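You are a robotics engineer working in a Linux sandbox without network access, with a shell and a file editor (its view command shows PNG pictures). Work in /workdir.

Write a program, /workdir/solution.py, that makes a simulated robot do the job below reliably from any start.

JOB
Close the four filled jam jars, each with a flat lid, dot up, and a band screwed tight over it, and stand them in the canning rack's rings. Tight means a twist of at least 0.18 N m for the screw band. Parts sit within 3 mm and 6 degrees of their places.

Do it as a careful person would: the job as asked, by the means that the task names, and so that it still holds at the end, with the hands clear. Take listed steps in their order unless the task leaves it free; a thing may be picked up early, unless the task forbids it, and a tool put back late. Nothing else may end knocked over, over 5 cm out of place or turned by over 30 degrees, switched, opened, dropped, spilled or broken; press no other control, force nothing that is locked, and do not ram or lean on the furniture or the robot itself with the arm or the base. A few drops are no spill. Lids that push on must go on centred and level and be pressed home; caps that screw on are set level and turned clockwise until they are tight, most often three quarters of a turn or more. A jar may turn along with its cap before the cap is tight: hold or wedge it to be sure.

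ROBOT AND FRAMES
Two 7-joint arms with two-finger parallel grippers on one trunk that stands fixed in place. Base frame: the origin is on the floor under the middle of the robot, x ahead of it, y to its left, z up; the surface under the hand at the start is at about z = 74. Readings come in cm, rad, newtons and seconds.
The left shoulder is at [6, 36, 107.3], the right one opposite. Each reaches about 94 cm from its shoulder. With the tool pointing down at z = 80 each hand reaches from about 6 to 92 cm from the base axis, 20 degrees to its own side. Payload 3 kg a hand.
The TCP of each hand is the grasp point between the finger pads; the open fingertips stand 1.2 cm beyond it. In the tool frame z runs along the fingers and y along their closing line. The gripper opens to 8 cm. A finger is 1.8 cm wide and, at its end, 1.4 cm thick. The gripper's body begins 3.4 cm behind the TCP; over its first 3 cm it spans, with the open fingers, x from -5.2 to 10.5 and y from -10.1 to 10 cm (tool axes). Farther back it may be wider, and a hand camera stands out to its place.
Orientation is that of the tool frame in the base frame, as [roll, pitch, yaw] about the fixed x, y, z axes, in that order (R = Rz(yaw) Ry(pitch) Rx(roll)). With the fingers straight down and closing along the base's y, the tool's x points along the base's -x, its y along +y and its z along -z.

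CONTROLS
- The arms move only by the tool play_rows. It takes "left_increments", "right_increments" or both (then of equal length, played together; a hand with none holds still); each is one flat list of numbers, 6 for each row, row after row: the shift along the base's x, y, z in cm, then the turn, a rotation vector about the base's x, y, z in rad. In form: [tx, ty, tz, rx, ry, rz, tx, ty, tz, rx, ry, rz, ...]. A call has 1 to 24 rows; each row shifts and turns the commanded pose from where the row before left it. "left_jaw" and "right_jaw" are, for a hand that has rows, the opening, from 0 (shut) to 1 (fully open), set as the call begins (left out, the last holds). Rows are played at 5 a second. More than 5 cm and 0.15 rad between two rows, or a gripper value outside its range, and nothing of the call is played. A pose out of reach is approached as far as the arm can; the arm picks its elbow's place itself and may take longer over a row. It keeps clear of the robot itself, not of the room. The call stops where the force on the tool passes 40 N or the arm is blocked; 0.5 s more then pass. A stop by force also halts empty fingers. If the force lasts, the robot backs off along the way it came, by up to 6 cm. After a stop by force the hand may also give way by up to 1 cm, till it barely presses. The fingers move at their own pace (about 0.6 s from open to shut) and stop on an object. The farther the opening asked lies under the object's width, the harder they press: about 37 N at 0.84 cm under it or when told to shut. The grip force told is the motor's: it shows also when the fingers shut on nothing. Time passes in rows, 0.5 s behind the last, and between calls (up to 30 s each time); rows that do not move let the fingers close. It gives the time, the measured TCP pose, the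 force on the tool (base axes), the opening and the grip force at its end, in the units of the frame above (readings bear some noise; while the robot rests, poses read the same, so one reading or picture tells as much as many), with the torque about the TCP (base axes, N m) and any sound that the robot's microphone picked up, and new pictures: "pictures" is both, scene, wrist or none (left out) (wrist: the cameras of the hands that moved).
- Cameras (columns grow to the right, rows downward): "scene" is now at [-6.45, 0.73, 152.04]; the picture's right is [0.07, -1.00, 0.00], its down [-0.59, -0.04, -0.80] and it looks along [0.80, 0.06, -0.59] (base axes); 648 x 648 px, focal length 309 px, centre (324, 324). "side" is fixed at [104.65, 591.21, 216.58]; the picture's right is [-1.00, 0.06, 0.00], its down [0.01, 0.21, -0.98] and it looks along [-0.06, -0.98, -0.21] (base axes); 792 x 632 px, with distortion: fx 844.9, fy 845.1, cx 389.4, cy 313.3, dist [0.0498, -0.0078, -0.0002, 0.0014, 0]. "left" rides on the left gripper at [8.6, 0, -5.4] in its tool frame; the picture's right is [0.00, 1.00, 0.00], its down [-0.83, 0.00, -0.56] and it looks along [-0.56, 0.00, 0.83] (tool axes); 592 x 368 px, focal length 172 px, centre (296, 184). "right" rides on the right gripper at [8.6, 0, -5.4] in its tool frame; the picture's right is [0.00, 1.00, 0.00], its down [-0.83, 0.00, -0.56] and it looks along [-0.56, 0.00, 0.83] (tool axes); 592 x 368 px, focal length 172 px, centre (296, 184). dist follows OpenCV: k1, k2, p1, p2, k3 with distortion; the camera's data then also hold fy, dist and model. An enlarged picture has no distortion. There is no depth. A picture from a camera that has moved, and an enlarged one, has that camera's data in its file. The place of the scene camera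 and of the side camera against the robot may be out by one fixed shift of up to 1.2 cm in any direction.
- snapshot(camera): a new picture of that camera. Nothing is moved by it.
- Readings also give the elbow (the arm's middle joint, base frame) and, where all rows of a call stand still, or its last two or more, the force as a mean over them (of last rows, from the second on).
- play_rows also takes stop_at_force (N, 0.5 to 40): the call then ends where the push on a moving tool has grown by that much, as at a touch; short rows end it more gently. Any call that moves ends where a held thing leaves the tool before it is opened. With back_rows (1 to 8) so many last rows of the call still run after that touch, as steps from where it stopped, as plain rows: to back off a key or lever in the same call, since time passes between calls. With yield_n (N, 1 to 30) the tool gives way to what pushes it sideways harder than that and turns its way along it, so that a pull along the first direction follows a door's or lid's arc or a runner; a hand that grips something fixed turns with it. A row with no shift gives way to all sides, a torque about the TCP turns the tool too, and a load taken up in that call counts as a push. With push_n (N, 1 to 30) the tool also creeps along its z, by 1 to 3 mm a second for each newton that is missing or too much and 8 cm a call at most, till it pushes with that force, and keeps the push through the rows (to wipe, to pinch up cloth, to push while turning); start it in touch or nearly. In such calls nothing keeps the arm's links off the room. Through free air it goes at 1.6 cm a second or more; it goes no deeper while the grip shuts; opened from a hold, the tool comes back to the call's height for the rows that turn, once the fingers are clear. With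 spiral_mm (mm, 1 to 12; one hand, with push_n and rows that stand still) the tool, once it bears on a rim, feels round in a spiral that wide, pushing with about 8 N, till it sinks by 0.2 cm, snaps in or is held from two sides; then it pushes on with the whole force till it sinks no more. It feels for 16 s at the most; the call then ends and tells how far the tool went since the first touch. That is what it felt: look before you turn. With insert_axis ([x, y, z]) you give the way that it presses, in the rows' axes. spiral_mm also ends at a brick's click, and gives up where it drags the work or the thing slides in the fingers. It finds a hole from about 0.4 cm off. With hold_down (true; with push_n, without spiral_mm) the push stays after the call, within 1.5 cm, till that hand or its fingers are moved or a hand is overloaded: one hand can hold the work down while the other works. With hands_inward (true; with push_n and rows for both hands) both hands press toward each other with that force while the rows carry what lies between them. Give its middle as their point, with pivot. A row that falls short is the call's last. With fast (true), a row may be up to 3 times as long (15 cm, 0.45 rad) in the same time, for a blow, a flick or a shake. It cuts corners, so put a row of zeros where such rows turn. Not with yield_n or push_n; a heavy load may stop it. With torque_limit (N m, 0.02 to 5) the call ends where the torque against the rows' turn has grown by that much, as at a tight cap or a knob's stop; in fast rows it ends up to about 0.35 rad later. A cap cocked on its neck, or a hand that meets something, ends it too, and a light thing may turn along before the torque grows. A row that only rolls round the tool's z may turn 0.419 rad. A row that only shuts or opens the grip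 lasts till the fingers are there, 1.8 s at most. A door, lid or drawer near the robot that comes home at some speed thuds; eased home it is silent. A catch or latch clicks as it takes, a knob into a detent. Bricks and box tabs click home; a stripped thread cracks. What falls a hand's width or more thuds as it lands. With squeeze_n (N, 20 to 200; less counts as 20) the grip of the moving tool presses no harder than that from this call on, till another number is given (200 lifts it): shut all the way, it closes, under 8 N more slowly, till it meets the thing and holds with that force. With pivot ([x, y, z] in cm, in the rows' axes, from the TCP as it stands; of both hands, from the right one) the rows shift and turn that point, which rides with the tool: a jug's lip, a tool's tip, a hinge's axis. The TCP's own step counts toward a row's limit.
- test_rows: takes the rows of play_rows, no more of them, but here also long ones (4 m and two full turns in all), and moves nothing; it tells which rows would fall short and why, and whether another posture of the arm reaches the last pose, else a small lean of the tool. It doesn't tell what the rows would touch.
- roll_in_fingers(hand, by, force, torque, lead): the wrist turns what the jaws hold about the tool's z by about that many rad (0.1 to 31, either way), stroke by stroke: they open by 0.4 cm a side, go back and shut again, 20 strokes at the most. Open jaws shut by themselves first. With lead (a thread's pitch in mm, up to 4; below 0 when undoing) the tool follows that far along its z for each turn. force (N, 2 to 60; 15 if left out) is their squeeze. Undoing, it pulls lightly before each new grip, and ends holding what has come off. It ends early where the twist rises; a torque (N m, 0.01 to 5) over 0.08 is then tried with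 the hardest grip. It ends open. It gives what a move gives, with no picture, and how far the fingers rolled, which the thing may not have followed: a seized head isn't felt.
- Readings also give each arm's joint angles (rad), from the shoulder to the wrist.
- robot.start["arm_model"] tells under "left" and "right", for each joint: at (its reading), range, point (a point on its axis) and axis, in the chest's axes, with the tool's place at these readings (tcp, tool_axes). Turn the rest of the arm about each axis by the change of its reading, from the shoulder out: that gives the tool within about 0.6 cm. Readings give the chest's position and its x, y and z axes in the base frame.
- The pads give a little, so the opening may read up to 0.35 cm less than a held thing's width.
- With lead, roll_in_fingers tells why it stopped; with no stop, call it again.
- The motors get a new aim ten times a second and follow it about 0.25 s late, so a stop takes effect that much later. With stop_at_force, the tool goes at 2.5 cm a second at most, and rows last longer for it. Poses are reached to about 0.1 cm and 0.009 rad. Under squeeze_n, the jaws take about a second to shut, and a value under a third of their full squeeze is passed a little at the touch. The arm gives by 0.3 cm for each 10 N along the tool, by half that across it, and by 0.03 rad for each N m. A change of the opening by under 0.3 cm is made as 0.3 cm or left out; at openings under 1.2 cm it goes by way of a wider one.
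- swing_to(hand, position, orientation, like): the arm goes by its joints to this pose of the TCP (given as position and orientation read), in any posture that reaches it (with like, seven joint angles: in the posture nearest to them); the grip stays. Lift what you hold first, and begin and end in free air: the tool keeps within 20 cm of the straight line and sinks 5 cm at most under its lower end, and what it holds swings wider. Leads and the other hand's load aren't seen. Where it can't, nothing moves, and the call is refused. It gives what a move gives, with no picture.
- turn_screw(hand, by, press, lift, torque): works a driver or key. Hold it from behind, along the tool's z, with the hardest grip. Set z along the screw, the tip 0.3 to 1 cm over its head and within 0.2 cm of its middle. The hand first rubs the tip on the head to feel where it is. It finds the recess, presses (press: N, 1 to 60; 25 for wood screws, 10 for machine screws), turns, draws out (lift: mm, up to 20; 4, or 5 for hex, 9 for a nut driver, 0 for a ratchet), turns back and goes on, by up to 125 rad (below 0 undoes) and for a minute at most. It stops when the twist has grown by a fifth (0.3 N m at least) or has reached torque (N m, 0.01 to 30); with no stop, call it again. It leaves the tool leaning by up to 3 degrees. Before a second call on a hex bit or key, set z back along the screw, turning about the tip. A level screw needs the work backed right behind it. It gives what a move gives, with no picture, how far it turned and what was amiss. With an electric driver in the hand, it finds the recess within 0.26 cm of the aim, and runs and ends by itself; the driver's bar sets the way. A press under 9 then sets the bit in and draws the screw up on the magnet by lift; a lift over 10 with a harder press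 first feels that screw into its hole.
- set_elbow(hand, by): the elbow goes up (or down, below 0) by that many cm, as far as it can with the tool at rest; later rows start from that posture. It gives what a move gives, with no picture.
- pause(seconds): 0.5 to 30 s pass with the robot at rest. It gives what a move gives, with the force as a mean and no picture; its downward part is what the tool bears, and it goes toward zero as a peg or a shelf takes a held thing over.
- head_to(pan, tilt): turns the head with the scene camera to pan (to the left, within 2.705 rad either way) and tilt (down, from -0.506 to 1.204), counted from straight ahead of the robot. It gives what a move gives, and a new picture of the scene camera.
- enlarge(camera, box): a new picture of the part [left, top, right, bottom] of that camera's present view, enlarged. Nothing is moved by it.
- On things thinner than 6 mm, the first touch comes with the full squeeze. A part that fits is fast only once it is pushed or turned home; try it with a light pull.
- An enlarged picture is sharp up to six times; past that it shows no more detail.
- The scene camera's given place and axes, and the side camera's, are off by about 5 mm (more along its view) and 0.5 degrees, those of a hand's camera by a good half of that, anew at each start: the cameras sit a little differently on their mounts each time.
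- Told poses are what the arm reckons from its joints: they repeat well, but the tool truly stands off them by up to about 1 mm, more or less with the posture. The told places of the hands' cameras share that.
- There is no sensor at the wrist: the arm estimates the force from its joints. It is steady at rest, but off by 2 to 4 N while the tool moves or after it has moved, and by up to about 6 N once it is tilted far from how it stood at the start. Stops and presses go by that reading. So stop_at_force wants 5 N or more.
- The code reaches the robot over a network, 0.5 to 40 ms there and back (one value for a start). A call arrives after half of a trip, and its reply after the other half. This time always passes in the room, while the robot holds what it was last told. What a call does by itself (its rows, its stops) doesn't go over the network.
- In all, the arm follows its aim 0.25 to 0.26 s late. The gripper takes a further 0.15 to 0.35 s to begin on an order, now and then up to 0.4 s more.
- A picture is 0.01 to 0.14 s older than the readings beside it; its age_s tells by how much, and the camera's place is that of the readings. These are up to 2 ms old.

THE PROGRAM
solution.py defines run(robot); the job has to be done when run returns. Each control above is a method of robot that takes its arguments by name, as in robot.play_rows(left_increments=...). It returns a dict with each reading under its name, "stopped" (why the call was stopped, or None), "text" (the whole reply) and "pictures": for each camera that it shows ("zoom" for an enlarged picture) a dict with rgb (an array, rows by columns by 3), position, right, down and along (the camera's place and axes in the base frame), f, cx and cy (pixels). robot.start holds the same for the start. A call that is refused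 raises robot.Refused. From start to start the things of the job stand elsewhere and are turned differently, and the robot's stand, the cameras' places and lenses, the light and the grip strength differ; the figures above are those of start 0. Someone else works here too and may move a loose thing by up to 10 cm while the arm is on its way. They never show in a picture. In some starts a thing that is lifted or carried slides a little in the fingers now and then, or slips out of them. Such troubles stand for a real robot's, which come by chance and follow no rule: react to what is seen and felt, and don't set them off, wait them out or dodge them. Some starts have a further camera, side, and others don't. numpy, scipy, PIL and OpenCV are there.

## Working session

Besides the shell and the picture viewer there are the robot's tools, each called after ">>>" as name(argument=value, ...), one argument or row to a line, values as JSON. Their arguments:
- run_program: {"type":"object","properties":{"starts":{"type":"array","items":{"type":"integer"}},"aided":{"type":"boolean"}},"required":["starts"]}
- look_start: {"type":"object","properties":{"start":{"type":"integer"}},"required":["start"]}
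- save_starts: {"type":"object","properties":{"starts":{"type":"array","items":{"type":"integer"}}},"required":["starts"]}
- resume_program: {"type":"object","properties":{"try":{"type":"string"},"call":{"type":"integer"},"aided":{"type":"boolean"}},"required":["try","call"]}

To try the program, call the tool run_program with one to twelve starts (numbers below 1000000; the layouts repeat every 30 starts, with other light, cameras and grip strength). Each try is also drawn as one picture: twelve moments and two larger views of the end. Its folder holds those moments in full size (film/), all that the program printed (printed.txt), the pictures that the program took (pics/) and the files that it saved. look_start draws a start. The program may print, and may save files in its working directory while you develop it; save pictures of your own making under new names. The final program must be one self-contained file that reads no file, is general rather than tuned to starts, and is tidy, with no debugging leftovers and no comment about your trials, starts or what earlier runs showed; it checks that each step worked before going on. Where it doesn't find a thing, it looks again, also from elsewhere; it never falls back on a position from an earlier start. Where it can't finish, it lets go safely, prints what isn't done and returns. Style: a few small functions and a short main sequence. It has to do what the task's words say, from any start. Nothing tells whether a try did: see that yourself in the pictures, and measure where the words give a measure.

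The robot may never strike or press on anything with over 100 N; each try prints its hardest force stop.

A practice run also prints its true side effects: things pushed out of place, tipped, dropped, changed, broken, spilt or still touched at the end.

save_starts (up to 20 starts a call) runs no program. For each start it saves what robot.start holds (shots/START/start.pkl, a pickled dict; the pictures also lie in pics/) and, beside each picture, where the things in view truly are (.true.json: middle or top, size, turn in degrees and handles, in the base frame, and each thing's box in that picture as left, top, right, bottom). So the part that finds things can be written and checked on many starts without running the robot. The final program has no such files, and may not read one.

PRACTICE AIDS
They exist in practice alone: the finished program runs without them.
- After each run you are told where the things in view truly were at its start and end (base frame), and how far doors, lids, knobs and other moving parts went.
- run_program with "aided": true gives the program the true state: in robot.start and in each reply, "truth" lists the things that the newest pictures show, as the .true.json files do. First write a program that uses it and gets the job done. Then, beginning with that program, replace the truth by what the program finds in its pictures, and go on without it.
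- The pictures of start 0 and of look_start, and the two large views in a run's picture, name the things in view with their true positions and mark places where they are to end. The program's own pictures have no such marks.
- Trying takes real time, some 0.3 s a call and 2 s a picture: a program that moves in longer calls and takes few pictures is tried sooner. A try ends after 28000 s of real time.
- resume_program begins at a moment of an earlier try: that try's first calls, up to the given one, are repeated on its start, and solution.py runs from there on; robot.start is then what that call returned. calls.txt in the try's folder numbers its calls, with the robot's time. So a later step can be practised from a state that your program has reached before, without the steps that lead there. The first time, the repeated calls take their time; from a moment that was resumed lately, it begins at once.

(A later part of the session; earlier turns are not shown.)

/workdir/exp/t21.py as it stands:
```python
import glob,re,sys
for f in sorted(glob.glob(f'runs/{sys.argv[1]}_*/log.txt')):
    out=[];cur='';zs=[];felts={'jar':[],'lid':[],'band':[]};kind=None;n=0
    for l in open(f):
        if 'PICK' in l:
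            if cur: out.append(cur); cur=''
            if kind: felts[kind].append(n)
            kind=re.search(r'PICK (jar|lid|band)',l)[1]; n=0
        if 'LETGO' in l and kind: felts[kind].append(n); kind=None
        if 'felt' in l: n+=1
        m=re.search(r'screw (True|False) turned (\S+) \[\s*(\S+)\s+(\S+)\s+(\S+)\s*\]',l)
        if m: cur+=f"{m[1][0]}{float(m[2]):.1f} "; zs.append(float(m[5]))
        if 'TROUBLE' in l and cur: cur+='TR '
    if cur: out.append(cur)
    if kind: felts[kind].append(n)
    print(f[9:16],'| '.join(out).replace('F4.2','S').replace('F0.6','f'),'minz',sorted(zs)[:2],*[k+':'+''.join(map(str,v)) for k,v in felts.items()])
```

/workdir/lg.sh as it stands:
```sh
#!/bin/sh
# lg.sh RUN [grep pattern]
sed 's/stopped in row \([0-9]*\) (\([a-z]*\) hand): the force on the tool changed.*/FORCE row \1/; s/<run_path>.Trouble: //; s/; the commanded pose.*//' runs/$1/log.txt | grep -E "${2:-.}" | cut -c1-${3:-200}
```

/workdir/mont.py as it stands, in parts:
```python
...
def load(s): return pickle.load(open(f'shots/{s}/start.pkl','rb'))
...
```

>>> run_program(
  starts=[35,51,53,54,46,48,66,70,79,87,88,74],
  aided=false,
)

```text
start 35: the program ran to its end; ended at 1415 s after 812 calls; force stops 0; side effects: none; picture: runs/034_start35/film.png
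truly, at the start (base frame, cm): canning rack middle [75.3, -7.3, 77.2], turned -89.0 degrees; filled jam jar middle [79.4, 16.3, 78.2], turned 7.0 degrees; flat jar lid middle [82.3, -23.7, 76.7], turned -89.0 degrees; filled jam jar middle [60.2, 2.9, 78.2], turned 72.0 degrees; flat jar lid middle [82.5, -31.7, 76.7], turned -89.0 degrees; filled jam jar middle [62.8, 18.1, 78.2], turned 9.0 degrees; flat jar lid middle [74.3, -23.8, 76.7], turned -89.0 degrees; filled jam jar middle [71.0, 25.6, 78.2], turned 38.0 degrees; flat jar lid middle [74.5, -31.8, 76.7], turned -89.0 degrees; screw band middle [83.8, -40.4, 75.5], turned 34.0 degrees; screw band middle [59.3, -21.3, 75.3], turned -148.0 degrees; screw band middle [59.8, -30.6, 75.4], turned 163.0 degrees; screw band middle [61.5, -43.9, 75.2], turned -55.0 degrees; canning board middle [73.1, -7.3, 74.4], turned -89.0 degrees; lid stand middle [78.4, -27.7, 75.6], turned -89.0 degrees
truly, at the end (base frame, cm): canning rack middle [75.4, -7.3, 77.2], turned -89.0 degrees; filled jam jar middle [79.8, -2.9, 78.9], turned -13.0 degrees; flat jar lid middle [79.7, -2.9, 82.3], turned -75.0 degrees; filled jam jar middle [79.9, -11.6, 78.9], turned -50.0 degrees; flat jar lid middle [71.1, -2.8, 82.3], turned 118.0 degrees; filled jam jar middle [71.1, -2.8, 78.9], turned 176.0 degrees; flat jar lid middle [80.0, -11.6, 82.3], turned 138.0 degrees; filled jam jar middle [71.0, -11.6, 78.9], turned -178.0 degrees; flat jar lid middle [70.9, -11.6, 82.3], turned 105.0 degrees; screw band middle [71.1, -2.8, 82.0], turned 156.0 degrees; screw band middle [79.8, -2.9, 82.0], turned 148.0 degrees; screw band middle [79.9, -11.6, 82.0], turned 17.0 degrees; screw band middle [71.0, -11.6, 82.0], turned 34.0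 degrees
All four jars are closed and stand in the rack.

start 51: the program ran to its end; ended at 1439 s after 814 calls; force stops 0; side effects: none; picture: runs/034_start51/film.png
truly, at the start (base frame, cm): canning rack middle [75.2, -8.0, 77.2], turned -90.0 degrees; filled jam jar middle [83.9, 8.5, 78.2], turned 17.0 degrees; flat jar lid middle [82.0, -24.5, 76.7], turned -90.0 degrees; filled jam jar middle [82.3, 19.2, 78.2], turned -6.0 degrees; flat jar lid middle [82.0, -32.5, 76.7], turned -90.0 degrees; filled jam jar middle [62.8, 11.1, 78.2], turned -10.0 degrees; flat jar lid middle [74.0, -24.5, 76.7], turned -90.0 degrees; filled jam jar middle [73.3, 17.4, 78.2], turned -154.0 degrees; flat jar lid middle [74.0, -32.5, 76.7], turned -90.0 degrees; screw band middle [77.6, -44.6, 75.4], turned 2.0 degrees; screw band middle [60.1, -41.5, 75.5], turned -105.0 degrees; screw band middle [59.4, -31.2, 75.4], turned -177.0 degrees; screw band middle [68.5, -40.2, 75.5], turned -90.0 degrees
truly, at the end (base frame, cm): canning rack middle [75.3, -7.9, 77.2], turned -90.0 degrees; filled jam jar middle [79.9, -3.5, 78.9], turned 0.0 degrees; flat jar lid middle [79.8, -3.5, 82.3], turned -121.0 degrees; filled jam jar middle [79.7, -12.4, 78.9], turned -138.0 degrees; flat jar lid middle [70.8, -3.7, 82.3], turned 116.0 degrees; filled jam jar middle [70.8, -12.2, 78.9], turned -139.0 degrees; flat jar lid middle [79.7, -12.4, 82.3], turned 146.0 degrees; filled jam jar middle [70.8, -3.6, 78.9], turned 12.0 degrees; flat jar lid middle [70.8, -12.2, 82.3], turned 171.0 degrees; screw band middle [70.8, -3.6, 82.0], turned 78.0 degrees; screw band middle [70.8, -12.2, 82.0], turned 71.0 degrees; screw band middle [79.9, -3.5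, 82.0], turned 111.0 degrees; screw band middle [79.7, -12.4, 82.0], turned 94.0 degrees
Looking again: a jar is not where it was
All four jars are closed and stand in the rack.

start 53: the program ran to its end; ended at 1586 s after 826 calls; force stops 0; side effects: none; picture: runs/034_start53/film.png
truly, at the start (base frame, cm): canning rack middle [75.2, -8.0, 77.2], turned -90.0 degrees; filled jam jar middle [70.0, 13.5, 78.2], turned -88.0 degrees; flat jar lid middle [82.0, -24.5, 76.7], turned -90.0 degrees; filled jam jar middle [88.0, 20.9, 77.9], turned -44.0 degrees; flat jar lid middle [82.0, -32.5, 76.7], turned -90.0 degrees; filled jam jar middle [60.3, 9.5, 78.2], turned -34.0 degrees; flat jar lid middle [74.0, -24.5, 76.7], turned -90.0 degrees; filled jam jar middle [71.3, 26.2, 78.2], turned 10.0 degrees; flat jar lid middle [74.0, -32.5, 76.7], turned -90.0 degrees; screw band middle [77.6, -42.9, 75.5], turned 110.0 degrees; screw band middle [60.2, -2.7, 75.5], turned 139.0 degrees; screw band middle [61.0, -34.7, 75.5], turned -167.0 degrees; screw band middle [68.5, -40.2, 75.5], turned -90.0 degrees; canning board middle [73.0, -8.0, 74.4], turned -90.0 degrees; lid stand middle [78.0, -28.5, 75.6], turned -90.0 degrees
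truly, at the end (base frame, cm): canning rack middle [75.2, -8.0, 77.2], turned -90.0 degrees; filled jam jar middle [70.0, 13.5, 78.2], turned -88.0 degrees; flat jar lid middle [82.0, -24.5, 76.7], turned -90.0 degrees; filled jam jar middle [88.0, 20.9, 77.9], turned -44.0 degrees; flat jar lid middle [82.0, -32.5, 76.7], turned -90.0 degrees; filled jam jar middle [60.3, 9.5, 78.2], turned -34.0 degrees; flat jar lid middle [74.0, -24.5, 76.7], turned -90.0 degrees; filled jam jar middle [71.3, 26.2, 78.2], turned 10.0 degrees; flat jar lid middle [74.0, -32.5, 76.7], turned -90.0 degrees; screw band middle [77.6, -42.9, 75.5], turned 110.0 degrees; screw band middle [60.2, -2.7, 75.5], turned 139.0 degrees; screw band middle [61.0, -34.7, 75.5], turned -167.0 degrees; screw band middle [68.5, -40.2, 75.5], turned -90.0 degrees; canning board middle [73.0, -8.0, 74.4], turned -90.0 degrees; lid stand middle [78.0, -28.5, 75.6], turned -90.0 degrees; canning leaflet middle [101.3, -15.3, 87.3], turned -97.0 degrees
Looking again: the left arm fell short
Looking again: the left arm fell short
Looking again: the left arm fell short
Looking again: the left arm fell short
Looking again: the left arm fell short
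Looking again: the left arm fell short
Looking again: the left arm fell short
Looking again: the left arm fell short
Looking again: the left arm fell short
Looking again: the left arm fell short
Looking again: the left arm fell short
Looking again: the left arm fell short
Looking again: the left arm fell short
Looking again: the left arm fell short
Looking again: the left arm fell short
Looking again: the left arm fell short
Looking again: the left arm fell short
Looking again: the left arm fell short
Looking again: the left arm fell short
Looking again: the left arm fell short
Looking again: the left arm fell short
Looking again: the left arm fell short
Looking again: the left arm fell short
Looking again: the left arm fell short
Looking again: the left arm fell short
Not done: 4 of the four jars are not closed or not in the rack.

start 54: the program ran to its end; ended at 1425 s after 783 calls; force stops 0; side effects: none; picture: runs/034_start54/film.png
truly, at the start (base frame, cm): canning rack middle [75.2, -8.0, 77.2], turned -90.0 degrees; filled jam jar middle [60.7, 12.0, 78.2], turned 47.0 degrees; flat jar lid middle [82.0, -24.5, 76.7], turned -90.0 degrees; filled jam jar middle [75.4, 15.4, 78.2], turned 148.0 degrees; flat jar lid middle [82.0, -32.5, 76.7], turned -90.0 degrees; filled jam jar middle [71.7, 7.5, 78.2], turned -92.0 degrees; flat jar lid middle [74.0, -24.5, 76.7], turned -90.0 degrees; filled jam jar middle [69.4, 26.1, 78.2], turned 100.0 degrees; flat jar lid middle [74.0, -32.5, 76.7], turned -90.0 degrees; screw band middle [87.3, -41.0, 75.3], turned 31.0 degrees; screw band middle [59.8, -21.9, 75.5], turned 143.0 degrees; screw band middle [65.9, -34.6, 75.5], turned -137.0 degrees; screw band middle [65.6, -43.8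, 75.5], turned 122.0 degrees; canning board middle [73.0, -8.0, 74.4], turned -90.0 degrees; lid stand middle [78.0, -28.5, 75.6], turned -90.0 degrees
truly, at the end (base frame, cm): canning rack middle [75.5, -7.9, 77.2], turned -90.0 degrees; filled jam jar middle [71.0, -3.5, 78.9], turned -136.0 degrees; flat jar lid middle [79.9, -3.4, 82.3], turned -90.0 degrees; filled jam jar middle [79.7, -12.2, 78.9], turned 3.0 degrees; flat jar lid middle [71.0, -3.6, 82.3], turned 127.0 degrees; filled jam jar middle [79.8, -3.4, 78.9], turned -127.0 degrees; flat jar lid middle [79.6, -12.2, 82.3], turned 120.0 degrees; filled jam jar middle [71.2, -12.3, 78.9], turned 8.0 degrees; flat jar lid middle [71.2, -12.4, 82.3], turned -130.0 degrees; screw band middle [71.0, -3.5, 82.0], turned 20.0 degrees; screw band middle [79.8, -3.4, 82.0], turned 69.0 degrees; screw band middle [79.7, -12.2, 82.0], turned 19.0 degrees; screw band middle [71.2, -12.3, 82.0], turned -6.0 degrees
Looking again: a jar is not where it was
All four jars are closed and stand in the rack.

start 46: the program ran to its end; ended at 1470 s after 797 calls; force stops 0; side effects: none; picture: runs/034_start46/film.png
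truly, at the start (base frame, cm): canning rack middle [80.2, 7.0, 77.2], turned -90.0 degrees; filled jam jar middle [85.0, 24.0, 78.2], turned -120.0 degrees; flat jar lid middle [87.0, -9.5, 76.7], turned -90.0 degrees; filled jam jar middle [73.4, 34.4, 78.2], turned -151.0 degrees; flat jar lid middle [87.0, -17.5, 76.7], turned -90.0 degrees; filled jam jar middle [59.4, 14.9, 76.6], turned -86.0 degrees; flat jar lid middle [79.0, -9.5, 76.7], turned -90.0 degrees; filled jam jar middle [81.9, 42.3, 78.2], turned 9.0 degrees; flat jar lid middle [79.0, -17.5, 76.7], turned -90.0 degrees; screw band middle [63.7, -26.5, 75.3], turned 121.0 degrees; screw band middle [84.8, -29.5, 75.4], turned -102.0 degrees; screw band middle [64.1, -4.6, 75.4], turned -99.0 degrees; screw band middle [72.1, -15.9, 75.5], turned 77.0 degrees; canning board middle [78.0, 7.0, 74.4], turned -90.0 degrees; lid stand middle [83.0, -13.5, 75.6], turned -90.0 degrees
truly, at the end (base frame, cm): canning rack middle [80.3, 7.1, 77.2], turned -90.0 degrees; filled jam jar middle [84.9, 11.5, 78.9], turned 99.0 degrees; flat jar lid middle [84.8, 11.5, 82.3], turned 50.0 degrees; filled jam jar middle [84.7, 2.6, 78.9], turned 15.0 degrees; flat jar lid middle [75.9, 11.4, 82.3], turned 135.0 degrees; filled jam jar middle [76.0, 11.4, 78.9], turned 37.0 degrees; flat jar lid middle [84.7, 2.5, 82.3], turned -144.0 degrees; filled jam jar middle [76.0, 2.7, 78.9], turned -96.0 degrees; flat jar lid middle [76.1, 2.7, 82.3], turned -149.0 degrees; screw band middle [76.0, 2.7, 82.0], turned -3.0 degrees; screw band middle [76.0, 11.4, 82.0], turned 91.0 degrees; screw band middle [84.9, 11.5, 82.0], turned 55.0 degrees; screw band middle [84.7, 2.6, 82.0], turned -83.0 degrees
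All four jars are closed and stand in the rack.

start 48: the program ran to its end; ended at 1520 s after 835 calls; force stops 0; side effects: none; picture: runs/034_start48/film.png
truly, at the start (base frame, cm): canning rack middle [79.2, 8.3, 77.2], turned -86.0 degrees; filled jam jar middle [68.5, 24.7, 78.2], turned 142.0 degrees; flat jar lid middle [87.2, -7.6, 76.7], turned -86.0 degrees; filled jam jar middle [84.4, 25.7, 78.2], turned -89.0 degrees; flat jar lid middle [87.8, -15.6, 76.7], turned -86.0 degrees; filled jam jar middle [64.5, 14.3, 78.2], turned -173.0 degrees; flat jar lid middle [79.2, -8.2, 76.7], turned -86.0 degrees; filled jam jar middle [78.4, 36.4, 78.2], turned 41.0 degrees; flat jar lid middle [79.8, -16.2, 76.7], turned -86.0 degrees; screw band middle [85.7, -25.9, 75.5], turned 53.0 degrees; screw band middle [63.6, 2.5, 75.4], turned 178.0 degrees; screw band middle [67.7, -15.3, 75.5], turned 100.0 degrees; screw band middle [64.2, -8.4, 75.3], turned 97.0 degrees; canning board middle [77.0, 8.2, 74.4], turned -86.0 degrees
truly, at the end (base frame, cm): canning rack middle [79.4, 8.4, 77.2], turned -86.0 degrees; filled jam jar middle [74.6, 12.5, 78.9], turned 42.0 degrees; flat jar lid middle [83.5, 13.1, 82.3], turned 50.0 degrees; filled jam jar middle [83.4, 13.1, 78.9], turned 118.0 degrees; flat jar lid middle [74.6, 12.5, 82.3], turned 133.0 degrees; filled jam jar middle [84.1, 4.3, 78.9], turned 33.0 degrees; flat jar lid middle [84.1, 4.2, 82.3], turned 80.0 degrees; filled jam jar middle [75.4, 3.7, 78.9], turned 138.0 degrees; flat jar lid middle [75.4, 3.8, 82.3], turned 50.0 degrees; screw band middle [75.4, 3.7, 82.0], turned -25.0 degrees; screw band middle [83.4, 13.1, 82.0], turned -138.0 degrees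; screw band middle [74.6, 12.5, 82.0], turned -66.0 degrees; screw band middle [84.1, 4.3, 82.0], turned -128.0 degrees
All four jars are closed and stand in the rack.

start 66: the program ran to its end; ended at 1517 s after 825 calls; force stops 0; side effects: none; picture: runs/034_start66/film.png
truly, at the start (base frame, cm): canning rack middle [80.2, 12.0, 77.2], turned -90.0 degrees; filled jam jar middle [75.4, 34.9, 78.2], turned -175.0 degrees; flat jar lid middle [87.0, -4.5, 76.7], turned -90.0 degrees; filled jam jar middle [59.0, 21.7, 76.6], turned -96.0 degrees; flat jar lid middle [87.0, -12.5, 76.7], turned -90.0 degrees; filled jam jar middle [66.7, 30.8, 78.2], turned 169.0 degrees; flat jar lid middle [79.0, -4.5, 76.7], turned -90.0 degrees; filled jam jar middle [74.3, 45.6, 78.2], turned 90.0 degrees; flat jar lid middle [79.0, -12.5, 76.7], turned -90.0 degrees; screw band middle [86.0, -24.3, 75.5], turned 122.0 degrees; screw band middle [65.7, 2.3, 75.5], turned -79.0 degrees; screw band middle [69.5, -11.8, 75.5], turned -90.0 degrees; screw band middle [67.0, -21.4, 75.5], turned -41.0 degrees; canning board middle [78.0, 12.0, 74.4], turned -90.0 degrees
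truly, at the end (base frame, cm): canning rack middle [80.3, 12.0, 77.2], turned -90.0 degrees; filled jam jar middle [84.9, 16.5, 78.9], turned -100.0 degrees; flat jar lid middle [84.9, 16.5, 82.3], turned -55.0 degrees; filled jam jar middle [75.9, 16.6, 78.9], turned 66.0 degrees; flat jar lid middle [75.9, 16.5, 82.3], turned -147.0 degrees; filled jam jar middle [84.7, 7.7, 78.9], turned -23.0 degrees; flat jar lid middle [84.6, 7.7, 82.3], turned -30.0 degrees; filled jam jar middle [76.0, 7.7, 78.9], turned -171.0 degrees; flat jar lid middle [76.1, 7.7, 82.3], turned 48.0 degrees; screw band middle [75.9, 16.6, 82.0], turned -23.0 degrees; screw band middle [84.9, 16.5, 82.0], turned -89.0 degrees; screw band middle [84.7, 7.7, 82.0], turned 142.0 degrees; screw band middle [76.0, 7.7, 82.0], turned 14.0 degrees; desk fan vanes middle [30.6, -79.4, 79.7], turned to 0.0 degrees (shut 0.0, open 180.0)
truly, parts that move: desk fan vanes turns from 0 (shut) to 180 (open) degrees: 0 at the start, 0 to 0 on the way, 0 at the end
All four jars are closed and stand in the rack.

start 70: the program ran to its end; ended at 1479 s after 809 calls; force stops 0; side effects: none; picture: runs/034_start70/film.png
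truly, at the start (base frame, cm): canning rack middle [71.5, -4.5, 77.2], turned -6.0 degrees; filled jam jar middle [82.9, 15.6, 78.2], turned -1.0 degrees; flat jar lid middle [82.0, -19.5, 76.7], turned -90.0 degrees; filled jam jar middle [91.5, 26.5, 76.7], turned 98.0 degrees; flat jar lid middle [82.0, -27.5, 76.7], turned -90.0 degrees; filled jam jar middle [58.0, 16.4, 77.8], turned -151.0 degrees; flat jar lid middle [74.0, -19.5, 76.7], turned -90.0 degrees; filled jam jar middle [69.6, 22.0, 78.2], turned -143.0 degrees; flat jar lid middle [74.0, -27.5, 76.7], turned -90.0 degrees; screw band middle [86.1, -34.2, 75.5], turned -11.0 degrees; screw band middle [60.7, -38.5, 75.3], turned 162.0 degrees; screw band middle [60.3, -29.7, 75.5], turned 101.0 degrees; screw band middle [74.1, -39.5, 75.4], turned -82.0 degrees; canning board middle [73.0, -3.0, 74.4], turned -90.0 degrees
truly, at the end (base frame, cm): canning rack middle [71.6, -4.5, 77.2], turned -6.0 degrees; filled jam jar middle [76.6, -0.5, 78.9], turned -43.0 degrees; flat jar lid middle [76.6, -0.5, 82.3], turned -133.0 degrees; filled jam jar middle [66.8, -8.3, 78.9], turned -49.0 degrees; flat jar lid middle [67.7, 0.4, 82.3], turned -121.0 degrees; filled jam jar middle [67.8, 0.4, 78.9], turned 51.0 degrees; flat jar lid middle [75.6, -9.2, 82.3], turned 103.0 degrees; filled jam jar middle [75.6, -9.3, 78.9], turned 83.0 degrees; flat jar lid middle [66.8, -8.3, 82.3], turned 144.0 degrees; screw band middle [76.6, -0.5, 82.0], turned 117.0 degrees; screw band middle [66.8, -8.3, 82.0], turned -52.0 degrees; screw band middle [75.6, -9.3, 82.0], turned -81.0 degrees; screw band middle [67.8, 0.4, 82.0], turned 117.0 degrees
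All four jars are closed and stand in the rack.

start 79: the program ran to its end; ended at 1618 s after 903 calls; force stops 0; side effects: none; picture: runs/034_start79/film.png
truly, at the start (base frame, cm): canning rack middle [72.0, 11.5, 77.2], turned 1.0 degrees; filled jam jar middle [80.5, 31.0, 78.2], turned -85.0 degrees; flat jar lid middle [81.8, -4.4, 76.7], turned -90.0 degrees; filled jam jar middle [77.6, 39.1, 78.2], turned -94.0 degrees; flat jar lid middle [81.8, -12.4, 76.7], turned -90.0 degrees; filled jam jar middle [91.0, 42.6, 76.6], turned 85.0 degrees; flat jar lid middle [73.8, -4.4, 76.7], turned -90.0 degrees; filled jam jar middle [69.8, 43.9, 78.2], turned -157.0 degrees; flat jar lid middle [73.8, -12.4, 76.7], turned -90.0 degrees; screw band middle [76.9, -23.8, 75.5], turned -65.0 degrees; screw band middle [64.3, -3.0, 75.5], turned -90.0 degrees; screw band middle [59.1, -10.7, 75.4], turned -2.0 degrees; screw band middle [63.8, -18.5, 75.5], turned -177.0 degrees; canning board middle [72.7, 12.1, 74.4], turned -90.0 degrees; lid stand middle [77.8, -8.4, 75.6], turned -90.0 degrees
truly, at the end (base frame, cm): canning rack middle [72.2, 11.5, 77.2], turned 1.0 degrees; filled jam jar middle [76.4, 16.0, 78.9], turned 151.0 degrees; flat jar lid middle [76.5, 16.0, 82.3], turned 78.0 degrees; filled jam jar middle [76.8, 7.2, 78.9], turned 79.0 degrees; flat jar lid middle [67.6, 15.8, 82.3], turned 119.0 degrees; filled jam jar middle [68.0, 6.9, 78.9], turned -42.0 degrees; flat jar lid middle [76.7, 7.1, 82.3], turned 62.0 degrees; filled jam jar middle [67.6, 15.8, 78.9], turned 96.0 degrees; flat jar lid middle [68.0, 6.9, 82.3], turned -11.0 degrees; screw band middle [68.0, 6.9, 82.0], turned -48.0 degrees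; screw band middle [76.4, 16.0, 82.0], turned 83.0 degrees; screw band middle [76.8, 7.2, 82.0], turned 175.0 degrees; screw band middle [67.6, 15.8, 82.0], turned 32.0 degrees; desk fan vanes middle [25.6, -79.4, 79.7], turned to 0.0 degrees (shut 0.0, open 180.0)
truly, parts that move: desk fan vanes turns from 0 (shut) to 180 (open) degrees: 0 at the start, 0 to 0 on the way, 0 at the end
Looking again: the left arm was stopped: stopped in row 1 (left hand): the force on the tool ch
All four jars are closed and stand in the rack.

start 87: the program ran to its end; ended at 1934 s after 1034 calls; force stops 1, the hardest at 41 N; side effects: none; picture: runs/034_start87/film.png
truly, at the start (base frame, cm): canning rack middle [75.2, -3.0, 77.2], turned -90.0 degrees; filled jam jar middle [85.7, 18.4, 78.2], turned -3.0 degrees; flat jar lid middle [82.0, -19.5, 76.7], turned -90.0 degrees; filled jam jar middle [91.6, 26.8, 76.6], turned 88.0 degrees; flat jar lid middle [82.0, -27.5, 76.7], turned -90.0 degrees; filled jam jar middle [54.2, 11.7, 76.7], turned 94.0 degrees; flat jar lid middle [74.0, -19.5, 76.7], turned -90.0 degrees; filled jam jar middle [74.1, 25.6, 78.2], turned 45.0 degrees; flat jar lid middle [74.0, -27.5, 76.7], turned -90.0 degrees; screw band middle [84.6, -38.9, 75.3], turned -120.0 degrees; screw band middle [59.9, -16.5, 75.5], turned -143.0 degrees; screw band middle [62.3, -30.1, 75.5], turned 158.0 degrees; screw band middle [65.1, -39.7, 75.4], turned -125.0 degrees; canning board middle [73.0, -3.0, 74.4], turned -90.0 degrees; lid stand middle [78.0, -23.5, 75.6], turned -90.0 degrees; canning leaflet middle [99.4, -10.6, 87.3], turned -91.0 degrees
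truly, at the end (base frame, cm): canning rack middle [75.5, -2.8, 77.2], turned -90.0 degrees; filled jam jar middle [79.8, 1.7, 78.9], turned -108.0 degrees; flat jar lid middle [79.8, 1.7, 82.3], turned -176.0 degrees; filled jam jar middle [71.1, -7.3, 78.9], turned 164.0 degrees; flat jar lid middle [71.2, 1.6, 82.3], turned 130.0 degrees; filled jam jar middle [71.1, 1.6, 78.9], turned 40.0 degrees; flat jar lid middle [79.7, -7.1, 82.3], turned -154.0 degrees; filled jam jar middle [79.7, -7.2, 78.9], turned -2.0 degrees; flat jar lid middle [71.0, -7.4, 82.3], turned 22.0 degrees; screw band middle [71.1, 1.6, 82.0], turned -113.0 degrees; screw band middle [79.8, 1.7, 82.0], turned -14.0 degrees; screw band middle [79.7, -7.2, 82.0], turned 64.0 degrees; screw band middle [71.1, -7.3, 82.0], turned -150.0 degrees
Looking again: a jar is not where it was
All four jars are closed and stand in the rack.

start 88: the program ran to its end; ended at 1547 s after 848 calls; force stops 0; side effects: none; picture: runs/034_start88/film.png
truly, at the start (base frame, cm): canning rack middle [75.2, 2.0, 77.2], turned -90.0 degrees; filled jam jar middle [91.3, 28.2, 76.6], turned -95.0 degrees; flat jar lid middle [82.0, -14.5, 76.7], turned -90.0 degrees; filled jam jar middle [78.1, 27.5, 78.2], turned 162.0 degrees; flat jar lid middle [82.0, -22.5, 76.7], turned -90.0 degrees; filled jam jar middle [54.9, 24.5, 76.6], turned 87.0 degrees; flat jar lid middle [74.0, -14.5, 76.7], turned -90.0 degrees; filled jam jar middle [69.0, 29.5, 78.2], turned -45.0 degrees; flat jar lid middle [74.0, -22.5, 76.7], turned -90.0 degrees; screw band middle [67.7, -33.7, 75.5], turned 40.0 degrees; screw band middle [60.5, -1.9, 75.5], turned 8.0 degrees; screw band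 middle [64.5, -21.8, 75.5], turned -90.0 degrees; screw band middle [58.7, -32.5, 75.2], turned 104.0 degrees; canning board middle [73.0, 2.0, 74.4], turned -90.0 degrees; lid stand middle [78.0, -18.5, 75.6], turned -90.0 degrees
truly, at the end (base frame, cm): canning rack middle [75.3, 2.0, 77.2], turned -90.0 degrees; filled jam jar middle [71.1, -2.3, 78.9], turned 164.0 degrees; flat jar lid middle [79.7, 6.4, 82.3], turned 10.0 degrees; filled jam jar middle [79.7, 6.4, 78.9], turned -53.0 degrees; flat jar lid middle [70.8, 6.5, 82.3], turned 108.0 degrees; filled jam jar middle [70.9, 6.5, 78.9], turned 148.0 degrees; flat jar lid middle [79.7, -2.4, 82.3], turned 113.0 degrees; filled jam jar middle [79.7, -2.5, 78.9], turned -177.0 degrees; flat jar lid middle [71.0, -2.3, 82.3], turned -147.0 degrees; screw band middle [70.9, 6.5, 82.0], turned 152.0 degrees; screw band middle [79.7, 6.4, 82.0], turned 49.0 degrees; screw band middle [79.7, -2.5, 82.0], turned 79.0 degrees; screw band middle [71.1, -2.3, 82.0], turned -8.0 degrees
All four jars are closed and stand in the rack.

start 74: the program ran to its end; ended at 1507 s after 844 calls; force stops 0; side effects: none; picture: runs/034_start74/film.png
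truly, at the start (base frame, cm): canning rack middle [75.2, 7.0, 77.2], turned -90.0 degrees; filled jam jar middle [58.1, 4.3, 77.9], turned 147.0 degrees; flat jar lid middle [82.0, -9.5, 76.7], turned -90.0 degrees; filled jam jar middle [78.7, 27.4, 78.2], turned 123.0 degrees; flat jar lid middle [82.0, -17.5, 76.7], turned -90.0 degrees; filled jam jar middle [58.0, 14.1, 77.9], turned -138.0 degrees; flat jar lid middle [74.0, -9.5, 76.7], turned -90.0 degrees; filled jam jar middle [74.3, 40.9, 78.2], turned -30.0 degrees; flat jar lid middle [74.0, -17.5, 76.7], turned -90.0 degrees; screw band middle [87.2, -25.1, 75.3], turned -54.0 degrees; screw band middle [65.9, -8.8, 75.5], turned -173.0 degrees; screw band middle [64.5, -16.8, 75.5], turned -90.0 degrees; screw band middle [63.7, -27.7, 75.5], turned 122.0 degrees; lid stand middle [78.0, -13.5, 75.6], turned -90.0 degrees; canning board middle [73.0, 7.0, 74.4], turned -90.0 degrees
truly, at the end (base frame, cm): canning rack middle [75.3, 7.1, 77.2], turned -90.0 degrees; filled jam jar middle [79.9, 2.7, 78.9], turned 169.0 degrees; flat jar lid middle [79.6, 11.6, 82.3], turned 46.0 degrees; filled jam jar middle [79.6, 11.6, 78.9], turned -80.0 degrees; flat jar lid middle [70.8, 11.3, 82.3], turned 146.0 degrees; filled jam jar middle [70.8, 11.4, 78.9], turned 7.0 degrees; flat jar lid middle [79.9, 2.7, 82.3], turned 122.0 degrees; filled jam jar middle [71.0, 2.5, 78.9], turned 167.0 degrees; flat jar lid middle [71.0, 2.5, 82.3], turned 157.0 degrees; screw band middle [70.8, 11.4, 82.0], turned -31.0 degrees; screw band middle [79.6, 11.6, 82.0], turned -45.0 degrees; screw band middle [79.9, 2.7, 82.0], turned -71.0 degrees; screw band middle [71.0, 2.5, 82.0], turned -74.0 degrees
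All four jars are closed and stand in the rack.
```

```bash
cd /workdir; python3 exp/t21.py 034 | cut -c1-220; ./lg.sh 034_start53 . 260 | head -14; echo; ./lg.sh 034_start53 . 260 | tail -8; echo; ./lg.sh 034_start79 . 240 | grep -B8 -A3 'TROUBLE'; ./lg.sh 034_start87 . 240 | grep -B5 -A6 -m1 'limit at'
```

```text
start35 S S T0.3 f T0.0 f | S S T0.1 f T0.1 f | S S T0.1 f T0.3 f | S S f f T0.1 f T0.2 f  minz [81.73, 81.77] jar:11111111 lid:1111 band:3113
start46 S S T0.1 f T0.3 f | S S T0.5 f T0.2 f | S S T0.1 f T0.1 f | S S T0.2 f T0.3 f  minz [81.73, 81.76] jar:11111111 lid:1111 band:1111
start48 S S T0.1 f T0.0 f | S S T0.1 f T0.2 f | S S T0.3 f f f T0.2 f T0.4 f | S S T0.2 f f f T0.3 f T0.1 f  minz [81.78, 81.81] jar:11111111 lid:1111 band:1111
start51 S S T-0.0 f T0.2 f | S S T0.1 f T0.1 f | S S T0.2 f T0.1 f | S S T0.2 f T0.0 f  minz [81.86, 81.86] jar:111111111 lid:1111 band:3111
start53  minz [] jar: lid: band:
start54 S S T0.2 f T0.1 f | S S T0.1 f T0.2 f | S S T0.1 f T0.0 f | S S T0.2 f T0.3 f  minz [81.76, 81.79] jar:110111111 lid:1111 band:1111
start66 S S f f T0.0 f T0.4 f | S S T0.1 f T0.3 f | S S T0.3 f T0.6 f | S S f f f f T0.1 f T0.0 f  minz [81.76, 81.77] jar:11111111 lid:1111 band:1111
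start70 S S T0.4 f T0.1 f | S S T0.1 f T0.2 f | S S T0.1 f T0.0 f | S S T0.3 f T0.1 f  minz [81.8, 81.82] jar:111111111 lid:1111 band:1311
start74 S S f f T0.0 f T0.3 f | S S T0.2 f f f T0.0 f T0.1 f | S S T0.1 f f f T0.2 f T0.1 f | S S T0.1 f T0.3 f  minz [81.67, 81.83] jar:11111111 lid:1111 band:1131
start79 S S T0.2 f T0.2 f | S S T0.4 f T0.4 f | S S T0.1 f T0.1 f | S S T0.3 f f f f f T0.1 f T0.1 f  minz [81.76, 81.8] jar:1111011111 lid:1111 band:1321
start87 S S f f f f T0.1 f T0.0 f | F3.0 S S T0.1 f f f T0.5 f f f T0.0 f T0.2 f | S S T0.4 f T0.1 f | S S T0.2 f T0.1 f | T0.2 f T0.4 f  minz [81.46, 81.74] jar:11111111111 lid:1111 band:1311
start88 S S T0.0 f T0.1 f | S S T0.0 f T0.2 f | S S T0.1 f T0.3 f | S S T0.2 f T0.1 f  minz [81.4, 81.46] jar:111111111 lid:1111 band:3111
[32 t62]    play_rows {} left hand out of reach, approached as far as the arm can: row 12 (row 12: joint 1 at its end (1 is at the shoulder); short by 0.4 cm and 0.105 rad)
[33 t62]    play_rows {} left hand out of reach, approached as far as the arm can: row 1 (row 1: joint 1 at its end (1 is at the shoulder); short by 0.4 cm and 0.105 rad)
[34 t63]    play_rows {} left hand out of reach, approached as far as the arm can: row 1 (row 1: joint 1 at its end (1 is at the shoulder); short by 0.4 cm and 0.105 rad)
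[34 t63] TROUBLE the left arm fell short
[34 t63] LETGO left [69.29 -5.96 91.33] 8.01 the left arm fell short
[65 t124]    play_rows {} left hand out of reach, approached as far as the arm can: row 12 (row 12: joint 1 at its end (1 is at the shoulder); short by 0.4 cm and 0.105 rad)
[66 t125]    play_rows {} left hand out of reach, approached as far as the arm can: row 1 (row 1: joint 1 at its end (1 is at the shoulder); short by 0.4 cm and 0.122 rad)
[67 t126]    play_rows {} left hand out of reach, approached as far as the arm can: row 1 (row 1: joint 1 at its end (1 is at the shoulder); short by 0.4 cm and 0.105 rad)
[67 t126] TROUBLE the left arm fell short
[67 t126] LETGO left [69.39 -5.82 91.32] 8.01 the left arm fell short
[98 t188]    play_rows {} left hand out of reach, approached as far as the arm can: row 12 (row 12: joint 1 at its end (1 is at the shoulder); short by 0.3 cm and 0.07 rad)
[99 t189]    play_rows {} left hand out of reach, approached as far as the arm can: row 1 (row 1: joint 1 at its end (1 is at the shoulder); short by 0.4 cm and 0.105 rad)
[100 t190]    play_rows {} left hand out of reach, approached as far as the arm can: row 1 (row 1: joint 1 at its end (1 is at the shoulder); short by 0.4 cm and 0.105 rad)
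[100 t190] TROUBLE the left arm fell short

[793 t1523] TROUBLE the left arm fell short
[793 t1523] LETGO left [69.38 -5.86 91.32] 8.01 the left arm fell short
[824 t1584]    play_rows {} left hand out of reach, approached as far as the arm can: row 12 (row 12: joint 1 at its end (1 is at the shoulder); short by 0.4 cm and 0.105 rad)
[825 t1585]    play_rows {} left hand out of reach, approached as far as the arm can: row 1 (row 1: joint 1 at its end (1 is at the shoulder); short by 0.4 cm and 0.105 rad)
[826 t1586]    play_rows {} left hand out of reach, approached as far as the arm can: row 1 (row 1: joint 1 at its end (1 is at the shoulder); short by 0.4 cm and 0.105 rad)
[826 t1586] TROUBLE the left arm fell short
[826 t1586] LETGO left [69.31 -6.02 91.3 ] 8.01 the left arm fell short
[826 t1586] END real 1314 cpu 25

[401 t683]   felt True [76.66  7.19 80.26] sank 1.39 F [-1.2, -0.4, -1.5]
[402 t683]    seen jar**[76.66, 7.06, 82.26] t1.3 m0.39 d [-0.01 -0.14 -0.16] 
[405 t686]    seen jar**[76.67, 7.22, 82.43] t0.5 m0.71 d [0.04 0.05 0.13] 
[428 t729] SURVEY rack [72.09 11.48 75.5 ] 0.52 jar**[76.38, 15.94, 82.33] t0.0 m2.00; jar**[76.68, 7.15, 82.33] t0.0 m2.00; jar[69.78, 43.98, 81.81] t0.4 m0.68; jar[94.18, 42.15, 76.68] t91.2 m0.60; lid[81.93, -12.39, 76.92] t1.8 m0.31; li
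[429 t729] PICK jar[69.78, 43.98, 81.81] t0.4 m0.68 left lean 0 to [65.5  -8.75 81.6 ] score 15.6
[431 t760]    seen jar[69.84, 43.92, 81.76] t0.4 m0.75 d [ 0.06 -0.06 -0.05] 
[434 t762]    seen jar[69.84, 43.91, 81.75] t0.1 m0.74 d [-0.   -0.01 -0.01] 
[438 t768]    play_rows {'stop_at_force': 15} FORCE row 1
[438 t768] TROUBLE the left arm was stopped: FORCE row 1
[438 t768] LETGO left [69.88 43.85 82.66] 6.67 the left arm was stopped: stopped in row 1 (left hand): the force on the tool ch
[463 t813] SURVEY rack [72.09 11.46 75.5 ] 0.55 jar**[76.37, 15.91, 82.33] t0.0 m2.00; jar**[76.7, 7.13, 82.33] t0.0 m2.00; jar[65.97, 37.83, 81.81] t0.2 m0.68; jar[94.15, 42.16, 76.96] t88.6 m0.63; lid[73.89, -12.42, 77.0] t0.2 m0.31; lid[
[464 t813] PICK jar[65.97, 37.83, 81.81] t0.2 m0.68 left lean 0 to [65.5  -2.25 81.6 ] score 15.6
[349 t604]    seen band[65.2, -14.39, 89.97] t16.7 m0.49 d [ 0.04  0.02 -0.1 ] 
[353 t615]   felt True [ 65.39 -14.93  82.57] sank 1.1 F [1.4, -0.3, -4.5]
[354 t615]    seen band[65.59, -14.62, 82.41] t1.0 m0.61 d [ 0.15 -0.02 -0.01] 
[357 t618]    seen band[65.25, -14.58, 82.48] t0.7 m0.82 d [-0.03  0.03 -0.02] 
[359 t624]    seen band[65.31, -14.67, 82.43] t1.4 m0.83 d [ 0.04 -0.06 -0.07] 
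[364 t636]    play_rows {'push_n': 28, 'torque_limit': 0.65} stopped in row 18 (right hand): the force on the tool passed its limit at 41 N (the readings are from after the stop)
[364 t636]   screw False turned 2.98 [ 65.58 -14.48  82.25] w 5.21 F [-1.3, -1.9, 2.5] Tz -0.15
[367 t640]    seen band[65.43, -14.46, 82.3] t0.8 m0.77 d [-0.06  0.02 -0.04] 
[370 t647]    seen band[65.6, -14.49, 82.31] t0.9 m0.84 d [ 0.17 -0.03  0.02] 
[375 t659]   screw False turned 4.2 [ 65.78 -14.32  81.87] w 5.24 F [-7.2, -0.8, 26.2] Tz -0.03
[378 t663]    seen band[65.77, -14.26, 82.0] t0.6 m0.86 d [-0.01  0.11 -0.21] 
[383 t673]    seen band[65.76, -14.39, 81.99] t0.5 m0.92 d [-0.01 -0.13 -0.02] 
```

```bash
cd /workdir && ./lg.sh 034_start51 . 300 | grep -B5 -A4 'TROUBLE'; echo; ./lg.sh 034_start87 . 300 | grep -B6 -A8 'TROUBLE'; echo; ./lg.sh 034_start54 . 300 | grep -B3 -A3 'TROUBLE'
```

```text
[144 t241]    seen jar*[64.08, -16.71, 81.48] t0.0 m0.73 d [-0.07  0.04 -0.12] 
[145 t241]    seen band[64.0, -16.81, 89.72] t3.3 m0.90 d [-0.03 -0.04  0.05] 
[149 t250]   felt True [ 64.29 -16.7   83.54] sank 0.43 F [0.1, -0.7, 1.4]
[150 t250]    seen band[64.22, -16.78, 82.51] t1.0 m0.84 d [ 0.04 -0.07 -0.62] 
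[153 t252]    seen jar*[64.08, -16.68, 81.6] t0.0 m0.02 d [0.   0.03 0.  ] 
[153 t252] TROUBLE a jar is not where it was
[153 t252] LETGO right [ 64.07 -16.86  90.07] 5.18 a jar is not where it was
[156 t259]    play_rows {'stop_at_force': 10} FORCE row 1
[156 t259] TROUBLE the right arm was stopped: FORCE row 1
[181 t303] SURVEY rack [75.14 -8.09 75.5 ] 0.72 jar**[61.47, -31.7, 81.98] t0.0 m2.00; jar[73.25, 17.31, 81.58] t1.6 m0.69; jar[82.22, 19.13, 81.61] t1.3 m0.66; jar[62.73, 11.0, 81.6] t0.6 m0.65; lid[82.01, -32.6, 76.94] t0.8 m0.48; lid[73.99, -32.62, 76.97] t1.3 m0.47; lid[73.96, -24.6, 76.94] t1.6
[182 t303] PICK jar**[61.47, -31.7, 81.98] t0.0 m2.00 right lean 0 to [ 63.75 -16.5   81.6 ] score 15.0
[184 t332]    seen jar**[61.74, -31.49, 81.58] t8.6 m0.48 d [ 0.27  0.21 -0.4 ] 
[187 t334]    seen jar**[61.72, -31.52, 81.57] t9.0 m0.36 d [-0.02 -0.02 -0.01] 

[890 t1653]    seen jar**[67.0, -13.83, 81.71] t0.1 m0.77 d [-0.06 -0.07  0.05] 
[895 t1663]   held right w 5.36 lean 0 at [ 67.04 -13.81  79.55] miss [0.04 0.02 0.04]
[898 t1667]    seen ring[71.02, -7.27, 75.5] t0.0 m0.93 d [0.13 0.08 0.  ] 
[899 t1667]    seen jar**[70.81, -7.4, 89.9] t0.5 m0.35 d [-0.16 -0.1  -0.11] 
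[903 t1677]   felt True [71.23 -7.09 80.27] sank 1.52 F [1.9, -1.1, -4.2]
[904 t1677]    seen jar**[71.04, -7.15, 82.24] t3.1 m0.23 d [-0.04  0.08 -0.08] 
[904 t1677] TROUBLE a jar is not where it was
[904 t1677] LETGO right [71.23 -7.09 80.27] 5.36 a jar is not where it was
[910 t1693]   felt True [ 66.94 -13.85  79.6 ] sank 2.95 F [1.0, -1.2, -5.5]
[935 t1738] SURVEY rack [75.33 -2.91 75.5 ] 0.37 jar**[79.4, -7.29, 82.52] t0.0 m2.00; jar**[79.6, 1.47, 82.47] t0.0 m2.00; jar**[66.94, -13.79, 81.68] t0.0 m2.00; jar**[71.01, 1.47, 82.32] t0.0 m2.00
[936 t1738] PICK jar**[66.94, -13.79, 81.68] t0.0 m2.00 right lean 0 to [67.25 12.25 81.6 ] score 14.3
[938 t1770]    seen jar**[66.97, -13.85, 81.67] t0.4 m0.78 d [ 0.03 -0.06 -0.01] 
[941 t1772]    seen jar**[66.98, -13.86, 81.65] t0.0 m0.77 d [ 0.01 -0.01 -0.02] 
[946 t1782]   held right w 5.35 lean 0 at [ 66.94 -13.94  79.45] miss [-0.04 -0.08  0.  ]
[949 t1786]    seen jar**[67.09, 12.4, 90.83] t0.5 m0.46 d [-0.11  0.07 -0.07] 

[235 t419] SURVEY rack [75.13 -7.91 75.5 ] 0.5 jar**[79.5, -3.43, 82.49] t0.0 m2.00; jar[75.36, 15.37, 81.77] t1.6 m0.69; jar[69.33, 25.99, 81.81] t0.6 m0.60; jar[60.69, 11.89, 81.77] t0.8 m0.58; lid[81.98, -32.32, 77.06] t1.5 m0.39; lid[73.99, -32.38, 77.09] t0.8 m0.38; lid[73.97, -24.42, 77.21] t6
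[238 t419] PICK jar[75.36, 15.37, 81.77] t1.6 m0.69 left lean 0 to [ 63.75 -16.25  81.6 ] score 15.0
[240 t454]    seen jar[75.7, 15.62, 81.88] t1.9 m-0.00 d [0.34 0.25 0.12] 
[240 t454] TROUBLE a jar is not where it was
[240 t454] LETGO left [70.52 16.84 87.2 ] 6.61 a jar is not where it was
[263 t497] SURVEY rack [75.14 -7.93 75.5 ] 0.5 jar**[79.52, -3.43, 82.48] t0.0 m2.00; jar[81.71, 17.14, 81.77] t1.1 m0.68; jar[69.33, 25.99, 81.83] t0.6 m0.63; jar[60.7, 11.89, 81.8] t0.6 m0.57; lid[81.99, -32.34, 77.07] t3.1 m0.38; lid[74.0, -32.39, 77.1] t2.2 m0.36; lid[74.0, -24.42, 77.22] t6.1 m
[266 t497] PICK jar[81.71, 17.14, 81.77] t1.1 m0.68 left lean 0 to [ 63.75 -16.5   81.6 ] score 14.8
```

```bash
cd /workdir && grep -h -B1 'TROUBLE a jar is not where' runs/0[23]*/log.txt | grep seen | sed 's/.*seen //' | cut -c1-70; python3 - <<'EOF'
import glob,pickle,numpy as np,collections
D=collections.defaultdict(list)
for d in sorted(glob.glob('runs/03[014]_*')):
    try: L=pickle.load(open(d+'/locs.pkl','rb'))
    except: continue
    for l in L:
        s=l['seen']; inh=np.linalg.norm(s['top']-l['pose'][0])<3.6
        D[s['kind'],s['layers'],'hand' if inh else 'free'].append(s['match'])
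for k in sorted(D): print(k,len(D[k]),np.round(np.sort(D[k])[:12],2),np.round(np.median(D[k]),2))
EOF
```

```text
jar[80.37, 14.1, 81.79] t5.9 m0.05 d [0.21 0.14 0.07]  | err [3.82, -3
jar[68.96, 10.27, 89.13] t2.2 m0.23 d [ 0.12 -0.08  0.08] 
jar[68.75, 10.34, 89.19] t2.1 m0.22 d [ 0.03 -0.14  0.09] 
jar*[64.08, -16.68, 81.6] t0.0 m0.02 d [0.   0.03 0.  ] 
jar[75.7, 15.62, 81.88] t1.9 m-0.00 d [0.34 0.25 0.12] 
jar**[71.04, -7.15, 82.24] t3.1 m0.23 d [-0.04  0.08 -0.08] 
('band', 0, 'free') 1178 [0.53 0.54 0.59 0.66 0.68 0.7  0.7  0.7  0.71 0.72 0.73 0.73] 0.9
('band', 0, 'hand') 1034 [0.49 0.5  0.51 0.52 0.53 0.58 0.58 0.59 0.6  0.61 0.61 0.61] 0.83
('jar', 0, 'free') 602 [-0.    0.05  0.42  0.48  0.48  0.49  0.5   0.5   0.52  0.52  0.53  0.53] 0.71
('jar', 0, 'hand') 306 [0.22 0.23 0.37 0.38 0.41 0.42 0.43 0.43 0.43 0.45 0.45 0.45] 0.56
('jar', 1, 'free') 208 [0.02 0.67 0.67 0.69 0.69 0.69 0.69 0.69 0.69 0.69 0.69 0.69] 0.74
('jar', 2, 'free') 432 [0.36 0.48 0.5  0.52 0.56 0.63 0.64 0.65 0.65 0.65 0.66 0.66] 0.75
('jar', 2, 'hand') 286 [0.23 0.26 0.27 0.27 0.29 0.29 0.29 0.3  0.3  0.3  0.31 0.31] 0.44
('lid', 0, 'free') 562 [0.89 0.9  0.9  0.9  0.91 0.91 0.91 0.91 0.91 0.91 0.91 0.92] 0.96
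('lid', 0, 'hand') 278 [0.71 0.71 0.72 0.72 0.73 0.73 0.73 0.74 0.74 0.74 0.76 0.77] 0.88
('ring', 0, 'free') 140 [0.77 0.77 0.78 0.79 0.79 0.79 0.79 0.79 0.8  0.8  0.8  0.8 ] 0.87
```

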